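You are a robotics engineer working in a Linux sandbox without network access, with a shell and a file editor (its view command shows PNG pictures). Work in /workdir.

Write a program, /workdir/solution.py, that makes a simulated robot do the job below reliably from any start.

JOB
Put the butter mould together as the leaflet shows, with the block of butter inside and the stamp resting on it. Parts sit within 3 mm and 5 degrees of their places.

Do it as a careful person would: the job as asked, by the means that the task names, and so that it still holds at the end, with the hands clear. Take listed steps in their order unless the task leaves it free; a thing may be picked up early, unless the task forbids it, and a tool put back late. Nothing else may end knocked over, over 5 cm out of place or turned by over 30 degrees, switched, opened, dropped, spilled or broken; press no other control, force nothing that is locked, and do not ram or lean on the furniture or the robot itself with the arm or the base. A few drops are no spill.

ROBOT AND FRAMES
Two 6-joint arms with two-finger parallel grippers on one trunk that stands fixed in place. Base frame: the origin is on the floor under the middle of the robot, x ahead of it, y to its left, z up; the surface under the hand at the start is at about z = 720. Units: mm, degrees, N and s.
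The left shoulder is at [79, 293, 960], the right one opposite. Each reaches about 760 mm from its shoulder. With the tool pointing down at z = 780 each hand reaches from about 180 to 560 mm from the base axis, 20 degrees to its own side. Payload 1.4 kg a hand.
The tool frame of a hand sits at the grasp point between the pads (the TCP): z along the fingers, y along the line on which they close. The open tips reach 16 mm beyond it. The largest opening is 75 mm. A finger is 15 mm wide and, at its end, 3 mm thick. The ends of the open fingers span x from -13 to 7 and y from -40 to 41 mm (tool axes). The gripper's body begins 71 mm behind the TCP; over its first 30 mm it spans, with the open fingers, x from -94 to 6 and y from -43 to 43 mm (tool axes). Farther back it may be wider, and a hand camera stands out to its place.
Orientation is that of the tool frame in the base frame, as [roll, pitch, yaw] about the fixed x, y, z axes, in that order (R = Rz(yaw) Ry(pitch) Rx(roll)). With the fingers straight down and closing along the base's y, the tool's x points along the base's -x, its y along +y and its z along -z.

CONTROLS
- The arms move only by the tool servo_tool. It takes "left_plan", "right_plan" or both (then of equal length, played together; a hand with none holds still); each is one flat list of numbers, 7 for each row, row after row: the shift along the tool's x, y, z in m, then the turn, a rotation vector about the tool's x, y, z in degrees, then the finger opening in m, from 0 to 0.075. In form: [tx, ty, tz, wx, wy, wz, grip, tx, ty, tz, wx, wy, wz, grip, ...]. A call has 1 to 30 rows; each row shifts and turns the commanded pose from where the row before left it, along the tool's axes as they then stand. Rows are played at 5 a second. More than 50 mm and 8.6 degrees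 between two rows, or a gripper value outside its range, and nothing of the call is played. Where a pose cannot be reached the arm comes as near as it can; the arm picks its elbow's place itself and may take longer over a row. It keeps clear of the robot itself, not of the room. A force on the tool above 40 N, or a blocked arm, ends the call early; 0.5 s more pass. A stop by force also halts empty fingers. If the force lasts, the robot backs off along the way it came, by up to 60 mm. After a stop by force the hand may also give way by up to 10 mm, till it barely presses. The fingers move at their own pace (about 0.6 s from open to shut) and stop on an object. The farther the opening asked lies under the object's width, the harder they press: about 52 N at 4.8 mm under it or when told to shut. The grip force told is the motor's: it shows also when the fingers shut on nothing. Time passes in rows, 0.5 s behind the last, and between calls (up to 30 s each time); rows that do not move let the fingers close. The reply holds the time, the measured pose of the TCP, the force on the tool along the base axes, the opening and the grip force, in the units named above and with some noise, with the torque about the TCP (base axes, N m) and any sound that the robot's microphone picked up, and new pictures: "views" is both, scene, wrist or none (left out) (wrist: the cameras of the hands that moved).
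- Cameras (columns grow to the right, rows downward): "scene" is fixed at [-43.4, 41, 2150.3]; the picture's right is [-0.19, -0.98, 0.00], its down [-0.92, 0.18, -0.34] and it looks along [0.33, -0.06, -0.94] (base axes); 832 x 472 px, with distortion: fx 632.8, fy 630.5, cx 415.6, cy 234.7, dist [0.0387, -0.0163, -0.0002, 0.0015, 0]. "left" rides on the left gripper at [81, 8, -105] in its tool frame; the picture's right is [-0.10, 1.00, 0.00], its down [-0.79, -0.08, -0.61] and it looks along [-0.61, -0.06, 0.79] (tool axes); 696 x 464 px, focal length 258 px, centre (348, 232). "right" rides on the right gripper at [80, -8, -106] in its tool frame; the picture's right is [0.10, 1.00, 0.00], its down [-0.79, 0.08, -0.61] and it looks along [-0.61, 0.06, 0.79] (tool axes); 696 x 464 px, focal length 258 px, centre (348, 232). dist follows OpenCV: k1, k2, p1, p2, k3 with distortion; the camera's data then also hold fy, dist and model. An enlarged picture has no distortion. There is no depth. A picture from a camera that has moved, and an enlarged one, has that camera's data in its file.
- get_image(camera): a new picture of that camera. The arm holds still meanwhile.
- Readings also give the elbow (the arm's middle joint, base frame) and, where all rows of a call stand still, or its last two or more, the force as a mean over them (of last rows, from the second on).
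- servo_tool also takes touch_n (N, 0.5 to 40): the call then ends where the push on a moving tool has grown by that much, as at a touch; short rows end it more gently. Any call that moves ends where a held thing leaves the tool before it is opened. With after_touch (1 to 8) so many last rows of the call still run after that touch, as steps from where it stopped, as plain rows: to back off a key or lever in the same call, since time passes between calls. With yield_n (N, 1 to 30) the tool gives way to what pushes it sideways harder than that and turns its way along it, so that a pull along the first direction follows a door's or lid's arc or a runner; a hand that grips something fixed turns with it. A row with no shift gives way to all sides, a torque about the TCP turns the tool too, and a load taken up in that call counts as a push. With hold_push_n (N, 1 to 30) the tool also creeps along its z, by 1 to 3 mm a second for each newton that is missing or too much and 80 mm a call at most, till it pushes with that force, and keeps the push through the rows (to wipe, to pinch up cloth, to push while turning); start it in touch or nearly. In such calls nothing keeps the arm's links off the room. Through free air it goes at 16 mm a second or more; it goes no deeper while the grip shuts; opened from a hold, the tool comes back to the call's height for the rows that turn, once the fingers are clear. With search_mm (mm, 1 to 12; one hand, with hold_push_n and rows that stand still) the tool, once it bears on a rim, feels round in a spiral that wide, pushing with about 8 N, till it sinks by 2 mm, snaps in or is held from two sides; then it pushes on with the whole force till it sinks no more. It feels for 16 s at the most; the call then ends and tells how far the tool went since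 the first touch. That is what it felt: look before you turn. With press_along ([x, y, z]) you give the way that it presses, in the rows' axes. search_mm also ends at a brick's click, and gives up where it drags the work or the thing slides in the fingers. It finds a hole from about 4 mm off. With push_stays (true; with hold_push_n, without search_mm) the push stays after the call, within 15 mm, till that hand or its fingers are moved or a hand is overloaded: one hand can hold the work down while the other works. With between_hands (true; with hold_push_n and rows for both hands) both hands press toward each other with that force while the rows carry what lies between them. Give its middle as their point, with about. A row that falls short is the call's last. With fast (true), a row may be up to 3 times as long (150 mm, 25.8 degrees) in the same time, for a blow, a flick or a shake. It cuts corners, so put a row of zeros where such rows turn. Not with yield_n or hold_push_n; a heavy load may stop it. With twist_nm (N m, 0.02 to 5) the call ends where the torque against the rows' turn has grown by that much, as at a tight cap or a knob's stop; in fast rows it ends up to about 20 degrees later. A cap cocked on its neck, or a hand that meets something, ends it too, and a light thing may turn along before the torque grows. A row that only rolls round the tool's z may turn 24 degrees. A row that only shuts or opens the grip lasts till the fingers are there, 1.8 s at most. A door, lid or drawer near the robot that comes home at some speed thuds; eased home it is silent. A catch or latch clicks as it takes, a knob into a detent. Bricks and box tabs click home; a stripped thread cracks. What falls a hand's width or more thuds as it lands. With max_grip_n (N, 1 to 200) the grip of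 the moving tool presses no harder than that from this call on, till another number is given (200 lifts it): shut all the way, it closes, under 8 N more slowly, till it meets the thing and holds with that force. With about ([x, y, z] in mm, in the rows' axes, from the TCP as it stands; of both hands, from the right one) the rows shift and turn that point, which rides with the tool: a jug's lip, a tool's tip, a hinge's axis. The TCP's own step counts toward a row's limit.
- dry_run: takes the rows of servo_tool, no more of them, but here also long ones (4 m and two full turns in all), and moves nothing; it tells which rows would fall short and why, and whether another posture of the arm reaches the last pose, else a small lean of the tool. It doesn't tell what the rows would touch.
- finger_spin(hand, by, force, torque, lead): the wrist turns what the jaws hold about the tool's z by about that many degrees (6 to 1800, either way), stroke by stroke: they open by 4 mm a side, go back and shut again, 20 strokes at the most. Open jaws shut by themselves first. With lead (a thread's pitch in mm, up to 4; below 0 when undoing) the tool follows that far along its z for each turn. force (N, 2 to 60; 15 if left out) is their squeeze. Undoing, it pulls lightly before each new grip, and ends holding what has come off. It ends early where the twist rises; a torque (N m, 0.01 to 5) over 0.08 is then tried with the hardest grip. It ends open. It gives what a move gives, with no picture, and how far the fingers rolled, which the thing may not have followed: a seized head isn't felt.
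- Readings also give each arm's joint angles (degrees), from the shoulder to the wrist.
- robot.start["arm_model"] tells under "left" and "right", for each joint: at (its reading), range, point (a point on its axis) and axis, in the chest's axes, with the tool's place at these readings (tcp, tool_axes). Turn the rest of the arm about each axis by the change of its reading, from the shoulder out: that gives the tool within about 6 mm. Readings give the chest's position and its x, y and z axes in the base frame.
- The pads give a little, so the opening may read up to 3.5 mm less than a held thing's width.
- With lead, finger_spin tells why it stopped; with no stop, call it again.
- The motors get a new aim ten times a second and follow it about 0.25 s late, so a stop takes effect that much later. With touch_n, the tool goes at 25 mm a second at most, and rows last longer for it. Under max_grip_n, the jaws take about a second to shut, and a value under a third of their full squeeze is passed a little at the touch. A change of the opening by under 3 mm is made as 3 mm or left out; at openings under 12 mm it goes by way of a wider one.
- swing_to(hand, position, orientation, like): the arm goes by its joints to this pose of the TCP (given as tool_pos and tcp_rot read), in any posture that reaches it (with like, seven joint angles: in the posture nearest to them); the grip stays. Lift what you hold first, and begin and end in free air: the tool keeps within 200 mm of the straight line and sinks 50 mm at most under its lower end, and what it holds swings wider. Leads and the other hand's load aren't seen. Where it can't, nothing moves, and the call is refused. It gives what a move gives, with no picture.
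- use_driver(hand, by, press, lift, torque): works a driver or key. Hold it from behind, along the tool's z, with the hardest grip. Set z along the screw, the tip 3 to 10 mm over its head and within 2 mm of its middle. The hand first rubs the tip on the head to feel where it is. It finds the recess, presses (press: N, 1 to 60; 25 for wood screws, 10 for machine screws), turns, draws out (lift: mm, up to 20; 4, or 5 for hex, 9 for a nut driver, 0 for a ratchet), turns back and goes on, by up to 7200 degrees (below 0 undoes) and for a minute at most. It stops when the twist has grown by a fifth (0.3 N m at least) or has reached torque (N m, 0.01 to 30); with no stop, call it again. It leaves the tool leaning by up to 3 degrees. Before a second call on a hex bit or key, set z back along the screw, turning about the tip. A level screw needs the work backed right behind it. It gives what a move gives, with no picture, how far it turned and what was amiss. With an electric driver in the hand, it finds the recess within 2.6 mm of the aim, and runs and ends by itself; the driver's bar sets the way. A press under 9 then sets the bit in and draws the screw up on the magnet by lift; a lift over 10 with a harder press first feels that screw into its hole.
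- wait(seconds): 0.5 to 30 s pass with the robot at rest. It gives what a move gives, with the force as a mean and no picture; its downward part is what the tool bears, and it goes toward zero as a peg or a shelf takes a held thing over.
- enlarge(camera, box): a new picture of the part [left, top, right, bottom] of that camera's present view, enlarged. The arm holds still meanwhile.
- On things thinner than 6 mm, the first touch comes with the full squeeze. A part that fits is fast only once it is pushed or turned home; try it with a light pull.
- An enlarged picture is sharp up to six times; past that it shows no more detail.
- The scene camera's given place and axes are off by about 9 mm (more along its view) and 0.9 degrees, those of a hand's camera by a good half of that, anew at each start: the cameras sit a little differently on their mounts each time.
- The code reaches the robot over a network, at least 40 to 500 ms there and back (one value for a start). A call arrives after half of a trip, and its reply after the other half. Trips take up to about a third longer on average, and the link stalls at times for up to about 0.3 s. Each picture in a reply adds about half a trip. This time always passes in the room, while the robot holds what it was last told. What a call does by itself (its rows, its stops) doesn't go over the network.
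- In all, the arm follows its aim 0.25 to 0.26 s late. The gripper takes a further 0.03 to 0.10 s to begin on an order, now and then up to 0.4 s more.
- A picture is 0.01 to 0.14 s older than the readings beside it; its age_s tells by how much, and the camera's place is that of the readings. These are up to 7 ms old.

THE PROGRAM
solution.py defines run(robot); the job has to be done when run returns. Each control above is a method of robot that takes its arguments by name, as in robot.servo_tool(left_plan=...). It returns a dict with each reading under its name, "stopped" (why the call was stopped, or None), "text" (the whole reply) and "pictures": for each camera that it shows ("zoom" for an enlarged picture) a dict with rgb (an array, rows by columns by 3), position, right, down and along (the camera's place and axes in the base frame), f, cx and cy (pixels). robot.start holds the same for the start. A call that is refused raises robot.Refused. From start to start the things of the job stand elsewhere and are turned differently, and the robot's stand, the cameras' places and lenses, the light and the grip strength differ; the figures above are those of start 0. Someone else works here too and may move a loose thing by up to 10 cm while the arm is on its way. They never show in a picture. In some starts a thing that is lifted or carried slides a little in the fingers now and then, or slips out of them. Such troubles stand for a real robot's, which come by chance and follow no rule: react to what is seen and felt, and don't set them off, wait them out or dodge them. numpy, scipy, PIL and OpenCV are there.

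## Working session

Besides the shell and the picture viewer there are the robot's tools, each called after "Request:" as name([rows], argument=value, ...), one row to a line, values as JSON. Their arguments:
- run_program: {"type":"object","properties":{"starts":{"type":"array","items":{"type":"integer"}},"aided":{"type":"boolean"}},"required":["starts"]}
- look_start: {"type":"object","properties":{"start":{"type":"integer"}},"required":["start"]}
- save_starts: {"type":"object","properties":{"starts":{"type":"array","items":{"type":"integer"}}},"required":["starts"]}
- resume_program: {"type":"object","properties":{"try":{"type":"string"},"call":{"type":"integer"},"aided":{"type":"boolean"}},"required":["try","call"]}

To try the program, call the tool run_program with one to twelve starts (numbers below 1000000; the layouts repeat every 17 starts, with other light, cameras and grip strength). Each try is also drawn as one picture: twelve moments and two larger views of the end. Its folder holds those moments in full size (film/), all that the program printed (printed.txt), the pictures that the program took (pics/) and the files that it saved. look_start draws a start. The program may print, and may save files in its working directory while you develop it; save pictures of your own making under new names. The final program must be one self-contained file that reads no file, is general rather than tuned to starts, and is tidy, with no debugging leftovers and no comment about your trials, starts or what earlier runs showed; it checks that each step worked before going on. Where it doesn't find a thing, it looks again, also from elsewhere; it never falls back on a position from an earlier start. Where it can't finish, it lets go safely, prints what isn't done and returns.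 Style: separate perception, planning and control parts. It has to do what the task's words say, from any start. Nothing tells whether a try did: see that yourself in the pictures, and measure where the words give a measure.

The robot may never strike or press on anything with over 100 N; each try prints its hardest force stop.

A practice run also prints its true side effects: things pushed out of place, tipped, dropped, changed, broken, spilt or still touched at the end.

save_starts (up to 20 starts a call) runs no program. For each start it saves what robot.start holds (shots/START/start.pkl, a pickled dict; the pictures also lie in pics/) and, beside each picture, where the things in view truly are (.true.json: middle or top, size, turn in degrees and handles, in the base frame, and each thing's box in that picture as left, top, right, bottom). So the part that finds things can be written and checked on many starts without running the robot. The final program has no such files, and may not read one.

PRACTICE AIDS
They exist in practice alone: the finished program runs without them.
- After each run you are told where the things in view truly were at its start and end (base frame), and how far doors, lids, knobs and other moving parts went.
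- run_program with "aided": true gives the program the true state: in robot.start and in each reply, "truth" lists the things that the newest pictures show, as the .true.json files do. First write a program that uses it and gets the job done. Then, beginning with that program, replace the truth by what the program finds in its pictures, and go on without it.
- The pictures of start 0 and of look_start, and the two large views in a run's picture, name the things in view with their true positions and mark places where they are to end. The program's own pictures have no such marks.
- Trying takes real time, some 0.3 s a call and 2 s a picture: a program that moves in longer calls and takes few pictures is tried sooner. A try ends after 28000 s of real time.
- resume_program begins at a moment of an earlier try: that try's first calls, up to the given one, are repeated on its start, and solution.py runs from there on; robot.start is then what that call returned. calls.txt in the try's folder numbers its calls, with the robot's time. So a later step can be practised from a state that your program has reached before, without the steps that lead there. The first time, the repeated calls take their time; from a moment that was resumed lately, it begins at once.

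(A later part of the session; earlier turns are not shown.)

```bash
cd /workdir && cat src/26_parts.py src/30_fit.py
```

```text
Grasps = collections.namedtuple("Grasps", "taken held width cost")


def pinches(spots, pitches, rolls=(0,)):
    """Tool poses in a part's frame, for spots (x, y, z, yaw, width, cost) where the pads meet it.

    A pitch leans the hand within the pads' plane. A roll leans it across, and the part follows the pads as they shut.
    """
    rows = np.array([spot + rest for spot in spots for rest in itertools.product((0, 180), pitches, rolls)], float)
    x, y, z, yaw, width, cost, flip, pitch, roll = rows.T
    upright, lean = shift(x, y, z) @ turn("z", yaw + flip) @ DOWN, turn("y", pitch) @ shift(*-PAD)
    return Grasps(upright @ turn("x", roll) @ lean, upright @ lean, width,
                  cost + (pitch / 30) ** 2 + (roll / max(1, 0.6 * max(rolls))) ** 2)


@dataclasses.dataclass(eq=False)
class Kind:
    """A sort of thing. Its frame lies in the middle of its underside, with x along its length."""

    name: str
    shape: Shape
    grasps: Grasps = None
    play: float = 24.0          # how much wider than the part the fingers open to take it
    force: float = 200.0        # the most that they may squeeze it
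    seats: tuple = ()           # its places in the mould, in the base's frame; each lists its equivalent poses
    rim: float = 0.0            # how far above its seat it first meets the mould
    drop: float = 0.0           # how far above its seat the fingers have to let go of it
    corner: tuple = (0, 0)      # the corner of its underside that goes in first
    entry: tuple = ()           # rows of: the corner's offset (out along x, out along y, up), pitch, roll


def frame_boxes(outer, inner, heights):
    """Four walls round a rectangular opening."""
    return ([box(outer[0], (sign * inner[1] / 2, sign * outer[1] / 2), heights) for sign in (1, -1)]
            + [box((sign * inner[0] / 2, sign * outer[0] / 2), outer[1], heights) for sign in (1, -1)])


def rack_shape(length, width, spacing, gap):
    rails = [box(length, (centre + sign * gap, centre + sign * (gap + 7)), (0, 24))
             for centre in (spacing, -spacing) for sign in (1, -1)]
    return Shape([box(length, width, (0, RACK_FLOOR))] + rails)


def both_ways(seat):
    return seat, seat @ turn("z", 180)


RACK_FLOOR, SLOT_FLOOR, BASE_TOP = 8.0, 12.0, 22.0
PITCHES = range(-60, 61, 10)

BASE = Kind(
    "base",
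    Shape([box(230, 140, (0, SLOT_FLOOR)), box(230, 54, (0, BASE_TOP))] + frame_boxes((230, 140), (161, 80), (0, BASE_TOP))),
    pinches([(x, y, 25, 0, width, (x / 50) ** 2 + abs(y) / 30) for x in (-60, -30, 0, 30, 60)
             for y, width in ((0, 54), (55, 30), (-55, 30))], PITCHES),
    play=9.0)
SIDE_BOARD = Kind(
    "side board",
    Shape([box(131.6, (-1, 6), (0, 70)), box(93, 12, (0, 70))]
          + [box((sign * 57.5, sign * end), 12, (0, height)) for sign in (1, -1) for end, height in ((65.8, 70), (80, 54))]),
    pinches([(x, 0, z, 0, 12, (x / 45) ** 2) for x, z in
             ((0, 55), (20, 55), (-20, 55), (36, 55), (-36, 55), (55, 55), (-55, 55), (68, 44), (-68, 44))],
            PITCHES, (-6, -3, 0, 3, 6)),
    seats=tuple((turn("z", yaw) @ shift(0, 33.5, SLOT_FLOOR),) for yaw in (0, 180)),
    rim=10.0, corner=(80, 6),
    entry=((-6, -3, 14, 4, 8), (-6, -3, 6, 4, 8), (-6, 4, 3, 4, 8), (-6, 2, 1, 4, 0), (5, 0, 0, 4, 0), (4, 0, -3, 0, 0),
           (0, 0, -8, 0, 0)))
END_BOARD = Kind(
    "end board",
    Shape([box(64, 10, (0, 60))], spacing=3.0),
    pinches([(x, 0, z, 0, 10, (x / 12) ** 2 + (z - 46) / 8) for x in (-8, -4, 0, 4, 8) for z in (46, 53)],
            PITCHES, (-6, -3, 0, 3, 6)),
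    seats=tuple(both_ways(shift(x, 0, BASE_TOP) @ turn("z", 90)) for x in (52, -52)),
    rim=60.0, corner=(32, 5),
    entry=((-2, -3, 64, 8, 8), (-2, -3, 56, 8, 8), (-2, 3, 53, 8, 8), (2, 1, 51, 8, 0), (2, 0, 46, 0, 0), (0, 0, 25, 0, 0),
           (0, 0, -6, 0, 0)))
HOOP = Kind(
    "hoop",
    Shape(frame_boxes((158, 104), (134.5, 80.5), (0, 16))),
    pinches([(x, y, z, 90, 11.75, (y / 12) ** 2 + (z - 14) / 4) for x in (73.1, -73.1) for y in (-8, 0, 8) for z in (14, 17)]
            + [(x, y, 15, 0, 11.75, 1) for x in (-40, 0, 40) for y in (46.1, -46.1)], PITCHES, (-14, -7, 0, 7, 14)),
    play=18.0, seats=(both_ways(shift(z=SLOT_FLOOR + 54)),),
    rim=16.0, corner=(67.25, 40.25),
    entry=((3, 4, 20, 2, 5), (3, 4, 10, 2, 5), (-3, -3, 8, 2, 5), (-2, -2, 4, 0, 0), (0, 0, -6, 0, 0)))
BUTTER = Kind(
    "butter",
    Shape([box(88, 50, (0, 46))], radius=3.0, spacing=3.0),
    pinches([(x, 0, 45, 0, 50, (x / 10) ** 2) for x in (-10, 0, 10)], PITCHES, (-8, -4, 0, 4, 8)),
    play=25.0, force=6.0, seats=(both_ways(shift(z=BASE_TOP)),),
    rim=60.0, drop=28.0, corner=(44, 25),
    entry=((0, 0, 65, 0, 0), (0, 0, 45, 0, 0), (0, 0, 28, 0, 0)))
STAMP = Kind(
    "stamp",
    Shape([box(91, 52, (0, 10))], extras=[box(28, 28, (10, 58)), box(20, 34, (10, 58)), box(34, 20, (10, 58))], spacing=3.0),
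    pinches([(0, 0, 48, yaw, 30, 0) for yaw in range(0, 180, 15)], PITCHES),
    play=28.0, seats=(both_ways(shift(z=BASE_TOP + 46)),),
    rim=14.0, corner=(45.5, 26),
    entry=((-2, -2, 18, 3, 5), (-2, -2, 9, 3, 5), (3, 3, 7, 3, 5), (2, 2, 4, 0, 0), (0, 0, -3, 0, 0)))
LONG_RACK = Kind(
    "long rack", rack_shape(130, 124, 40, 7),
    pinches([(x, y, 23, 0, 28, (x / 50) ** 2) for x in (-40, 0, 40) for y in (40, -40)], PITCHES))
SHORT_RACK = Kind("short rack", rack_shape(80, 104, 30, 6))
SLAB = Kind("slab", Shape([box(140, 100, (0, 10))]))

STEPS = (SIDE_BOARD, END_BOARD, HOOP, BUTTER, STAMP)
# ----------------------------------------------------------------------------
# Perception
# ----------------------------------------------------------------------------

class Link:
    """An uncertain transform. Chains of links place the cameras and the parts."""

    def __init__(self, value):
        self.value, self.slots = value, None

    def matrix(self):
        return self.value

    def basis(self):
        """The twist, in the link's own frame, for a unit change of each parameter."""
        return np.eye(6)

    def moved(self, value, change):
        return value @ from_twist(change)


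def chain_pose(chain):
    return functools.reduce(np.matmul, (link.matrix() for link in chain))


class Belief:
    """The joint uncertainty of all links (an error-state Kalman filter)."""

    def __init__(self):
        self.links, self.covariance = [], np.zeros((0, 0))

    def add(self, link, spread):
        link.slots = slice(6 * len(self.links), 6 * len(self.links) + 6)
        self.links.append(link)
        self.covariance = np.pad(self.covariance, (0, 6))
        self.loosen(link, spread)
        return link

    def loosen(self, link, spread):
        self.covariance[link.slots, link.slots] += np.diag(np.square(spread))

    def reset(self, link, value, spread):
        link.value = value
        self.covariance[link.slots, :] = self.covariance[:, link.slots] = 0
        self.loosen(link, spread)

    def save(self):
        return [link.value for link in self.links], self.covariance.copy()

    def restore(self, saved, change=None):
        self.covariance = saved[1].copy()
        for link, value in zip(self.links, saved[0]):
            link.value = value if change is None else link.moved(value, change[link.slots])

    def jacobian(self, chain):
        """How the end of a chain twists (robot's frame) with every parameter."""
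        result, frame = np.zeros((6, len(self.covariance))), np.eye(4)
        for link in chain:
            frame = frame @ link.matrix()
            result[:, link.slots] += adjoint(frame) @ link.basis()
        return result

    def spread(self, chain, other):
        """The standard deviations of one chain's end against another's, in its own frame."""
        relative = adjoint(inverse(chain_pose(chain))) @ (self.jacobian(chain) - self.jacobian(other))
        return np.sqrt(np.diag(relative @ self.covariance @ relative.T))


class Body:
    """A shape at the end of a chain of links."""

    def __init__(self, name, shape, link):
        self.name, self.shape, self.link, self.parent = name, shape, link, None

    @property
    def chain(self):
        return (self.parent.chain if self.parent else []) + [self.link]

    @property
    def pose(self):
        return chain_pose(self.chain)


class View:
    """An undistorted picture, taken by the camera at the end of a chain."""

    def __init__(self, picture, chain):
        self.chain, rgb = chain, np.ascontiguousarray(picture["rgb"])
        self.focal = np.array([picture["f"], picture.get("fy", picture["f"])], float)
        self.centre = np.array([picture["cx"], picture["cy"]], float) - 0.5
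        if np.any(picture.get("dist", 0)):
            matrix = np.vstack([np.c_[np.diag(self.focal), self.centre], (0, 0, 1)])
            rgb = cv2.undistort(rgb, matrix, np.array(picture["dist"], float))
        self.size = np.array(rgb.shape[1::-1])
        self.image = cv2.GaussianBlur(rgb.astype(np.float32), (0, 0), 0.7)

    @property
    def pose(self):
        return chain_pose(self.chain)

    def pixels(self, in_camera):
        return in_camera[..., :2] / np.maximum(in_camera[..., 2:], 1) * self.focal + self.centre

    def project(self, points):
        return self.pixels(apply(inverse(self.pose), points))

    def shows(self, pixels, margin=0):
        return ((pixels >= margin) & (pixels <= self.size - 1 - margin)).all(axis=-1)

    def on_plane(self, pixels, height):
        camera = self.pose
        rays = np.c_[(pixels - self.centre) / self.focal, np.ones(len(pixels))] @ camera[:3, :3].T
        return camera[:3, 3] + rays * ((height - camera[2, 3]) / np.minimum(rays[:, 2:], -1e-3))

    def colours(self, pixels):
        pixels = pixels.astype(np.float32)
        return cv2.remap(self.image, pixels[..., 0], pixels[..., 1], cv2.INTER_LINEAR, borderMode=cv2.BORDER_REPLICATE)


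def hidden(points, eye, solids):
    """Which points are behind one of the solids, each a pose and its boxes."""
    result = np.zeros(len(points), bool)
    for frame, boxes in solids:
        local = inverse(frame)
        ends, start = apply(local, points), apply(local, eye)
        hull = np.array([[boxes[:, 0].min(axis=0), boxes[:, 1].max(axis=0)]])
        suspects = np.flatnonzero(~result & rays_blocked(hull, start, ends))
        if len(suspects):
            result[suspects] = rays_blocked(boxes, start, ends[suspects])
    return result


class EdgeSamples:
    """The visible edge points of some bodies, and how they move across their edges in a picture."""

    def __init__(self, belief, view, bodies, solids):
        camera, camera_jacobian = view.pose, belief.jacobian(view.chain)
        parts = [self._of_body(view, camera, body, solids, belief.jacobian(body.chain) - camera_jacobian)
                 for body in bodies]
        self.owner = np.concatenate([np.full(len(part[0]), i) for i, part in enumerate(parts)])
        self.pixel, self.normal, self.jacobian, self.outline, self.noise = map(np.concatenate, zip(*parts))

    @staticmethod
    def _of_body(view, camera, body, solids, twist_jacobian):
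        shape, frame, eye = body.shape, body.pose, camera[:3, 3]
        to_camera = inverse(camera) @ frame
        index, points, outline = shape.edges_from(apply(inverse(frame), eye))
        outward = (shape.face_a + shape.face_b)[index]
        keep = view.shows(view.pixels(apply(to_camera, points)), 3) & (outline | (shape.radius == 0))
        keep[keep] = ~hidden(apply(frame, (shape.points[index] + 0.05 * outward)[keep]), eye, solids)
        index, points, outline, outward = index[keep], points[keep], outline[keep], outward[keep]
        seen = apply(to_camera, points)
        pixel = view.pixels(seen)
        tangent = view.pixels(apply(to_camera, points + 0.1 * shape.along[index])) - pixel
        normal = tangent[:, ::-1] * (1, -1) / (np.linalg.norm(tangent, axis=1, keepdims=True) + 1e-9)
        beside = view.pixels(apply(to_camera, points + 0.1 * outward)) - pixel
        normal *= np.where((beside * normal).sum(1) < 0, -1, 1)[:, None]
        slope = normal * view.focal / seen[:, 2:]
        gradient = np.c_[slope, -(slope * seen[:, :2]).sum(1) / seen[:, 2]]
        by_twist = np.c_[gradient, np.radians(np.cross(seen, gradient))]
        # The samples of one edge share its error, so each counts for less the more there are.
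        shared = 0.15 ** 2 + ((0.08 + 0.1 * shape.radius) * view.focal[0] / seen[:, 2]) ** 2
        noise = 0.4 ** 2 + shared * np.bincount(shape.edge[index], minlength=1)[shape.edge[index]]
        return pixel, normal, by_twist @ adjoint(inverse(camera)) @ twist_jacobian, outline, noise

    def peaks(self, view, reach, step):
        """Strengths and exact offsets of the picture's edges on a line across each sample."""
        offsets = step * np.arange(-math.ceil(reach / step) - 2, math.ceil(reach / step) + 3)
        line = self.pixel[:, None] + offsets[None, :, None] * self.normal[:, None]
        tangent = self.normal[:, None, ::-1] * (1, -1)
        profile = sum(view.colours(line + t * tangent) for t in (-1.5, 0, 1.5)) / 3
        contrast = np.linalg.norm(profile[:, 2:] - profile[:, :-2], axis=2) / (2 * step)
        before, here, after = contrast[:, :-2], contrast[:, 1:-1], contrast[:, 2:]
        is_peak = (here > before) & (here >= after) & view.shows(line[:, 2:-2], 1)
        strength = is_peak * np.clip((here / (25 + profile[:, 2:-2].mean(axis=2)) - 0.015) / 0.06, 0, 1)
        exact = offsets[2:-2] + is_peak * step * 0.5 * (before - after) / np.minimum(before - 2 * here + after, -1e-9)
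        return strength.astype(np.float32), exact.astype(np.float32)


def search_edges(samples, view, root, rng):
    """Tries many shifts that the belief allows and lets each slide to the nearest edges; gives the best."""
    left, scale, right = np.linalg.svd(samples.jacobian @ root, full_matrices=False)
    count = len(samples.pixel)
    rank = int(np.clip((scale > 0.3 * math.sqrt(count)).sum(), 1, 12))
    motion = (left[:, :rank] * scale[:rank]).astype(np.float32)
    typical = np.percentile(np.linalg.norm(motion, axis=1), 70)
    strength, exact = samples.peaks(view, np.clip(3 * typical + 4, 6, 150), 1.0)
    strength *= np.where(samples.outline, 1.0, 0.6)[:, None].astype(np.float32)
    middle, rows = strength.shape[1] // 2, np.arange(count)
    products = (motion[:, :, None] * motion[:, None, :]).reshape(count, -1)
    guesses = rng.normal(size=(int(np.clip(60 * typical, 40, 900)), rank)).astype(np.float32)
    guesses[0] = 0
    evidence = min(0.3, 60 / count)
    for width in np.geomspace(max(1.2, 0.3 * typical), 1.2, 5):
        kernel = np.exp(-0.5 * (np.arange(-math.ceil(3 * width), math.ceil(3 * width) + 1) / width) ** 2)[None]
        mass, moment = (cv2.filter2D(a, -1, kernel, borderType=cv2.BORDER_CONSTANT) for a in (strength, strength * exact))
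        target, trust = moment / np.maximum(mass, 1e-4), mass / (mass + 0.3)
        for _ in range(3):
            cells = np.clip(np.rint(guesses @ motion.T).astype(int) + middle, 0, 2 * middle)
            weights = trust[rows, cells] * (evidence / width ** 2)
            normal = (weights @ products).reshape(-1, rank, rank) + np.eye(rank)
            guesses = np.linalg.solve(normal, ((weights * target[rows, cells]) @ motion)[..., None])[..., 0].astype(np.float32)
        cells = np.clip(np.rint(guesses @ motion.T).astype(int) + middle, 0, 2 * middle)
        score = 2 * evidence * trust[rows, cells].sum(axis=1) - 0.5 * (guesses ** 2).sum(axis=1)
        guesses = guesses[np.argsort(-score)[:max(20, len(guesses) // 2)]]
    return guesses[0] @ right[:rank]


def fit_edges(belief, view, bodies, solids, rng):
    """Updates the belief so that the bodies' edges lie on the picture's.

    Returns, for each body, the share of its visible edges that the picture bears out, and their number of samples.
    """
    prior = belief.save()
    values, vectors = np.linalg.eigh(belief.covariance)
    root = vectors * np.sqrt(np.maximum(values, 0))
    change = np.zeros(len(root))
    for stage, reach in enumerate((None, 5, 3, 2, 1.5)):
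        samples = EdgeSamples(belief, view, bodies, solids())
        if len(samples.pixel) < 12:
            belief.restore(prior)
            return [(0.0, 0)] * len(bodies)
        if reach is None:
            change = search_edges(samples, view, root, rng)
        else:
            strength, exact = samples.peaks(view, reach, 0.5)
            best = (strength * np.exp(-0.5 * (exact / (0.6 * reach)) ** 2)).argmax(axis=1)
            strength, offset = (a[np.arange(len(best)), best] for a in (strength, exact))
            motion, step = samples.jacobian @ root, np.zeros(len(root))
            for _ in range(3):
                miss = offset - motion @ step
                weights = strength / samples.noise / (1 + (miss / (0.3 * reach)) ** 2) ** 2
                information = (motion.T * weights) @ motion + np.eye(len(root))
                step = np.linalg.solve(information, motion.T @ (weights * offset) - change)
            change = change + step
        belief.restore(prior, root @ change)
    belief.covariance = root @ np.linalg.solve(information, root.T)
    borne_out = (strength > 0.15) & (np.abs(offset - motion @ step) < 1.0)
    counts = np.where(samples.outline, 1.0, 0.3 + 0.7 * borne_out)
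    owned = [samples.owner == i for i in range(len(bodies))]
    return [(borne_out[own].sum() / max(counts[own].sum(), 1), int(own.sum())) for own in owned]
```

```bash
cd /workdir && cat src/40_world.py src/60_plan.py
```

```text
class JointLink(Link):
    """An arm. Its value is how far the true joint angles lie from the readings."""

    def __init__(self, linkage, reading):
        super().__init__(np.zeros(6))
        self.linkage, self.reading = linkage, reading

    def matrix(self):
        return self.linkage.forward(self.reading + self.value)

    def basis(self):
        return self.linkage.jacobian(self.reading + self.value)

    def moved(self, value, change):
        return value + change


class Hand(Body):
    """What is believed about one arm and its fingers."""

    def __init__(self, side, link):
        super().__init__(side, None, link)
        self.linkage, self.width = link.linkage, FULL_OPENING

    @property
    def joints(self):
        return self.link.reading + self.link.value

    def solids(self, joints=None, with_camera=True):
        *links, _, tool = self.linkage.frames(self.joints if joints is None else joints)
        gripper = finger_boxes(self.width) + HAND_BODY + (HAND_CAMERA if with_camera else [])
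        return [(frame, link[None]) for frame, link in zip(links, ARM_LINKS)] + [(tool, np.array(gripper))]


class Thing(Body):
    def __init__(self, kind, link):
        super().__init__(kind.name, kind.shape, link)
        self.kind = kind

    @property
    def solid(self):
        return self.pose, self.shape.solid

    @property
    def corners(self):
        return apply(self.pose, self.shape.corners)


def camera_pose(picture):
    left, _, right = np.linalg.svd(np.array([picture["right"], picture["down"], picture["along"]], float).T)
    return pose(left @ right, picture["position"])


class World:
    """Where the things, the hands and the cameras are believed to be."""

    JOINT_ERROR = np.array([0.8, 1.2, 1.5, 2.2, 2.2, 2.2])
    GOOD_FIT = 0.5

    def __init__(self, robot, arms):
        self.robot, self.belief, self.rng, self.things = robot, Belief(), np.random.default_rng(0), []
        pictures = robot.start["pictures"]
        chains = {"scene": [self.belief.add(Link(camera_pose(pictures["scene"])), (8, 8, 16, 1, 1, 1))]}
        self.hands = {}
        for side, arm in arms.items():
            link = self.belief.add(JointLink(arm.linkage, arm.joints), self.JOINT_ERROR)
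            mount = Link(inverse(link.matrix()) @ camera_pose(pictures[side]))
            self.hands[side], chains[side] = Hand(side, link), [link, self.belief.add(mount, (4, 4, 7, 0.4, 0.4, 0.4))]
        self.cameras = {name: View(pictures[name], chain) for name, chain in chains.items()}

    def mount(self, side):
        return self.cameras[side].chain[1].value

    def follow_arm(self, arm):
        """Takes an arm's new readings; the joints' errors change with its posture."""
        hand = self.hands[arm.side]
        travel = np.abs(arm.joints - hand.link.reading)
        if travel.max() > 0.15:
            self.belief.loosen(hand.link, self.JOINT_ERROR * np.minimum(0.1 + 0.004 * travel + 0.004 * travel.max(), 0.6))
        hand.link.reading, hand.width = arm.joints, arm.width

    def add(self, kind, place, spread, parent=None):
        thing = Thing(kind, self.belief.add(Link(place), spread))
        thing.parent = parent
        self.things.append(thing)
        return thing

    def put(self, thing, parent, place, spread):
        """Notes that a thing now lies at `place` in its parent's frame."""
        thing.parent = parent
        self.belief.reset(thing.link, place, spread)

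    def all(self, kind):
        return [thing for thing in self.things if thing.kind is kind]

    def solids(self, camera=None):
        return ([thing.solid for thing in self.things]
                + [solid for side, hand in self.hands.items() for solid in hand.solids(with_camera=side != camera)])

    def picture(self, camera, points=None, margin=10.0):
        """A new view; enlarged on some points with `margin` mm round them. None if they are out of sight."""
        whole = self.cameras[camera]
        if points is None:
            return View(self.robot.get_image(camera=camera)["pictures"][camera], whole.chain)
        seen = apply(inverse(whole.pose), points)
        pixels, pad = whole.pixels(seen), 4 + margin * whole.focal[0] / max(np.median(seen[:, 2]), 50)
        low, high = np.maximum(pixels.min(axis=0) - pad, 0), np.minimum(pixels.max(axis=0) + pad, whole.size)
        if (high - low).min() < 8 or seen[:, 2].max() < 50:
            return None
        size = np.maximum(high - low, whole.size / 6)
        low = np.clip((low + high - size) / 2, 0, whole.size - size)
        reply = self.robot.enlarge(camera=camera, box=[int(edge) for edge in np.r_[low, low + size]])
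        return View(reply["pictures"]["zoom"], whole.chain)

    def fit(self, camera, view, bodies):
        """Fits bodies to a view. Gives each one's support, or None where too little of it is in sight."""
        supports, prior = {}, self.belief.save()
        while bodies:
            results = fit_edges(self.belief, view, bodies, lambda: self.solids(camera), self.rng)
            supports.update({body: share if count >= 12 else None for body, (share, count) in zip(bodies, results)})
            good = [body for body in bodies if supports[body] is None or supports[body] >= self.GOOD_FIT]
            if len(good) == len(bodies):
                break
            self.belief.restore(prior)
            bodies = good
        return supports

    def look(self, camera, things, focus=None):
        """Takes a close picture of some things and brings the belief up to date with it."""
        doubt = max(self.belief.spread(thing.chain, self.cameras[camera].chain)[:3].max() for thing in things)
        focus = np.vstack([thing.corners for thing in things]) if focus is None else focus
        view = self.picture(camera, focus, 8 + 2 * doubt)
        return dict.fromkeys(things) if view is None else self.fit(camera, view, things)

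    def calibrate(self, side, view):
        """Finds how a hand's camera sits on its mount, from the fingers that it sees."""
        hand, prior = self.hands[side], self.belief.save()
        fingers = Body("fingers", FingerOutline(hand.width), hand.link)
        (share, _), = fit_edges(self.belief, view, [fingers], list, self.rng)
        if share < 0.7:
            self.belief.restore(prior)
        self.belief.loosen(view.chain[1], (0.3, 0.3, 0.4, 0.1, 0.1, 0.1))
        return share >= 0.7
# ----------------------------------------------------------------------------
# Planning
# ----------------------------------------------------------------------------

Carry = collections.namedtuple("Carry", "cost side grasp target")
ROBOT_BODY = (np.eye(4), np.array([box((-250, 130), 330, (0, 1500)), box((-20, 120), (240, 360), (0, 1010)),
                                   box((-20, 120), (-360, -240), (0, 1010))]))


def other(side):
    return "left" if side == "right" else "right"


def placed_balls(frames, balls):
    centres = apply(frames, balls[..., :3])
    return np.concatenate([centres, np.broadcast_to(balls[..., 3:], centres.shape[:-1] + (1,))], axis=-1)


def hand_balls(tools, openings):
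    apart = np.multiply.outer(np.multiply.outer(openings, HAND_BALL_SIDES / 2), (0, 1, 0, 0))
    return placed_balls(tools, HAND_BALLS + apart)


def clearance(balls, solids, enough=60.0):
    """For each set of balls, the gap to the table or the nearest solid."""
    flat = balls.reshape(-1, 4)
    gaps = np.minimum(flat[:, 2] - flat[:, 3] - TABLE, enough)
    for frame, boxes in solids:
        local = apply(inverse(frame), flat[:, :3])
        beyond = np.maximum(boxes[:, 0].min(axis=0) - local, local - boxes[:, 1].max(axis=0)).max(axis=1)
        near = np.flatnonzero(beyond - flat[:, 3] < gaps)
        gaps[near] = np.minimum(gaps[near], box_distance(boxes, local[near]) - flat[near, 3])
    return gaps.reshape(balls.shape[:-1]).min(axis=-1, initial=enough)


def penalty(margin, least, ample):
    """Nothing for an ample margin, 4 for the least that will do, and no way below it."""
    return np.where(margin < least, np.inf, 4 * (np.maximum(ample - margin, 0) / (ample - least)) ** 2)


def reach_cost(linkage, tools):
    return penalty(linkage.margin(linkage.inverse(tools)), 4, 24)


def release_opening(width):
    return np.minimum(width + 9, FULL_OPENING)


@functools.cache
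def seat_costs(kind):
    """How cramped the hand is in the mould, for each grasp: one array for each pose of each seat."""
    earlier = [(seat[0], step.shape.solid) for step in STEPS[:STEPS.index(kind)] for seat in step.seats]
    costs = []
    for seat in kind.seats:
        others = [(another[0], kind.shape.solid) for another in kind.seats if another is not seat]
        mould = [(shift(z=TABLE) @ frame, boxes) for frame, boxes in [(np.eye(4), BASE.shape.solid)] + earlier + others]
        costs.append([penalty(clearance(hand_balls(shift(z=TABLE + kind.drop) @ place @ kind.grasps.held,
                                                   release_opening(kind.grasps.width)), mould), 0.5, 5) for place in seat])
    return costs


def entry_poses(kind, signs):
    """The poses, against its seat, through which a part goes in with the given corner first."""
    x, y, z, pitch, roll = np.array(kind.entry, float).T
    corner = np.multiply(signs, kind.corner)
    return (shift(corner[0] + signs[0] * x, corner[1] + signs[1] * y, z)
            @ turn("y", signs[0] * pitch) @ turn("x", -signs[1] * roll) @ shift(*-corner))


class Planner:
    """Chooses grasps, places and routes. It works in true joint angles and moves nothing."""

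    def __init__(self, world):
        self.world = world

    def solids(self, without=()):
        return [thing.solid for thing in self.world.things if thing not in without]

    def gaps(self, side, joints, opening=None):
        """The room round an arm and its load in some postures."""
        hand = self.world.hands[side]
        *links, _, tools = hand.linkage.frames(joints)
        loads = [thing for thing in self.world.things if thing.parent is hand]
        balls = [hand_balls(tools, hand.width if opening is None else opening)]
        balls += [placed_balls(tools @ load.link.value, fill_with_balls(load.shape.solid)) for load in loads]
        body = clearance(np.concatenate(balls, axis=-2), [ROBOT_BODY] + hand.solids()[:0])
        balls = np.concatenate(balls + [placed_balls(*pair) for pair in zip(links, LINK_BALLS)], axis=-2)
        partner = clearance(balls + (0, 0, 1000, 0), [(shift(z=1000) @ frame, boxes) for frame, boxes
                                                      in self.world.hands[other(side)].solids()], 100) - 25
        return np.minimum(np.minimum(body, partner), clearance(balls, self.solids(loads)))

    def is_clear(self, side, path):
        """Whether a path keeps its distance; it may begin and end close to things."""
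        linkage = self.world.hands[side].linkage
        joints = np.vstack([np.linspace(a, b, 2 + int(np.abs(b - a).max() / 2)) for a, b in zip(path, path[1:])])
        gaps, points = self.gaps(side, joints), linkage.forward(joints)[:, :3, 3]
        needed = [gaps[end] - 2 + 0.25 * np.linalg.norm(points - points[end], axis=1) for end in (0, -1)]
        return bool((gaps >= np.minimum(np.minimum(*needed), 25)).all())

    def within_reach(self, side, tools):
        """The joint angles for some tool poses, or the nearest that the arm can take."""
        linkage = self.world.hands[side].linkage
        return np.clip(linkage.inverse(tools, spare=2.0), linkage.LOW, linkage.HIGH)

    def route(self, side, goal):
        """Joint targets that lead to `goal` over everything, or None."""
        hand = self.world.hands[side]
        ends = hand.linkage.forward([hand.joints, goal])
        detours = [[]]
        for height in (840, 880, 920, 960, 1020):
            lifted = shift(z=np.maximum(height - ends[:, 2, 3], 0)) @ ends
            detours.append(list(np.clip(hand.linkage.inverse(lifted, spare=8.0), hand.linkage.LOW, hand.linkage.HIGH)))
        for _ in range(40):
            first, last = detours[self.world.rng.integers(2, 6)]
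            middle = (first + last) / 2 + self.world.rng.normal(size=6) * (10, 15, 20, 20, 20, 10)
            detours.append([first, np.clip(middle, hand.linkage.LOW + 3, hand.linkage.HIGH - 3), last])
        return next((vias + [goal] for vias in detours if self.is_clear(side, [hand.joints] + vias + [goal])), None)

    def take_costs(self, thing, side, place=None):
        """The cost of each grasp on a thing where it lies, or at `place`."""
        grasps, place = thing.kind.grasps, thing.pose if place is None else place
        tools = place @ grasps.taken
        costs = grasps.cost + reach_cost(self.world.hands[side].linkage, tools)
        open_ = np.flatnonzero(np.isfinite(costs))
        balls = hand_balls(tools[open_], np.minimum(grasps.width[open_] + thing.kind.play, FULL_OPENING))
        costs[open_] += penalty(clearance(balls, self.solids([thing]) + [(place, thing.shape.solid), ROBOT_BODY]), 1.0, 6)
        return costs

    def seat_options(self, kind, side, base, seats, take):
        """The cost of carrying by each grasp to each pose of some seats; `base` may be an array of poses."""
        linkage, options = self.world.hands[side].linkage, []
        for seat in seats:
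            for place, cramped in zip(kind.seats[seat], seat_costs(kind)[seat]):
                usable = np.flatnonzero(take + cramped < np.min(take + cramped) + 8)
                costs = (take + cramped)[usable] + np.maximum(*(
                    reach_cost(linkage, base[..., None, :, :] @ shift(z=height) @ place @ kind.grasps.held[usable])
                    for height in (kind.drop, kind.rim + 6)))
                options.append((place, usable, costs))
        return options

    def carry_to_mould(self, part, seats):
        """The best way to bring a part straight to one of some seats."""
        base, grasps, carries = self.world.all(BASE)[0], part.kind.grasps, [Carry(np.inf, None, None, None)]
        around = self.solids([part, base] + [thing for thing in self.world.things if thing.parent is base])
        for side in self.world.hands:
            for place, usable, costs in self.seat_options(part.kind, side, base.pose, seats, self.take_costs(part, side)):
                tools = base.pose @ shift(z=part.kind.drop) @ place @ grasps.held[usable]
                costs = costs + penalty(clearance(hand_balls(tools, grasps.width[usable]), around), 8, 25)
                carries += [Carry(cost, side, grasp, place) for cost, grasp in zip(costs, usable)]
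        return min(carries, key=lambda carry: carry.cost)

    def entries(self, part, side, seat):
        """The ways into a seat for a held part, as poses in the base's frame; the best first."""
        base, hand, ranked = self.world.all(BASE)[0], self.world.hands[side], []
        grip = inverse(part.link.value)
        for signs in itertools.product((1, -1), repeat=2):
            poses = seat @ entry_poses(part.kind, signs)
            tools = base.pose @ poses[:-1] @ grip
            room = clearance(hand_balls(tools, hand.width), self.solids([part])).min()
            lever = np.linalg.norm(np.multiply(signs, part.kind.corner) - grip[:2, 3])
            margin = hand.linkage.margin(hand.linkage.inverse(tools)).min()
            ranked.append((penalty(max(margin, 0), 0, 20) + 10 * (margin < 0) + penalty(max(room, -4), -4, 4) + lever / 60, poses))
        return [poses for _, poses in sorted(ranked, key=lambda pair: pair[0])]

    def viewpoints(self, side, points, distance, elevation, avoid=()):
        """Postures from which a hand's camera sees some points well; the best first."""
        hand, target = self.world.hands[side], points.mean(axis=0)
        azimuth, rise, away, roll = np.array(list(itertools.product(
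            range(0, 360, 15), (25, 40, 55, 70, 85), (1, 1.3, 1.7), range(0, 360, 30)))).T
        cameras = (shift(*target) @ turn("z", azimuth) @ turn("y", 90 + rise) @ shift(z=-distance * away)
                   @ turn("z", roll) @ turn("x", -20))
        tools = cameras @ inverse(self.world.mount(side))
        joints = hand.linkage.inverse(tools)
        costs = (penalty(hand.linkage.margin(joints), 8, 30) + ((rise - elevation) / 20) ** 2 + 3 * (away - 1)
                 + np.abs(joints - hand.joints).max(axis=1) / 100)
        best = np.argsort(costs)[:min(150, np.isfinite(costs).sum())]
        gaps = np.minimum(self.gaps(side, joints[best]), clearance(hand_balls(tools[best], hand.width), avoid, 200) - 60)
        costs[best] += penalty(gaps, 35, 60)
        blockers = list(avoid) or self.world.hands[other(side)].solids()
        for index in best[np.isfinite(costs[best])]:
            costs[index] += 10 * hidden(points, cameras[index, :3, 3], blockers).mean()
        return [joints[index] for index in sorted(best, key=costs.__getitem__) if np.isfinite(costs[index])]
```

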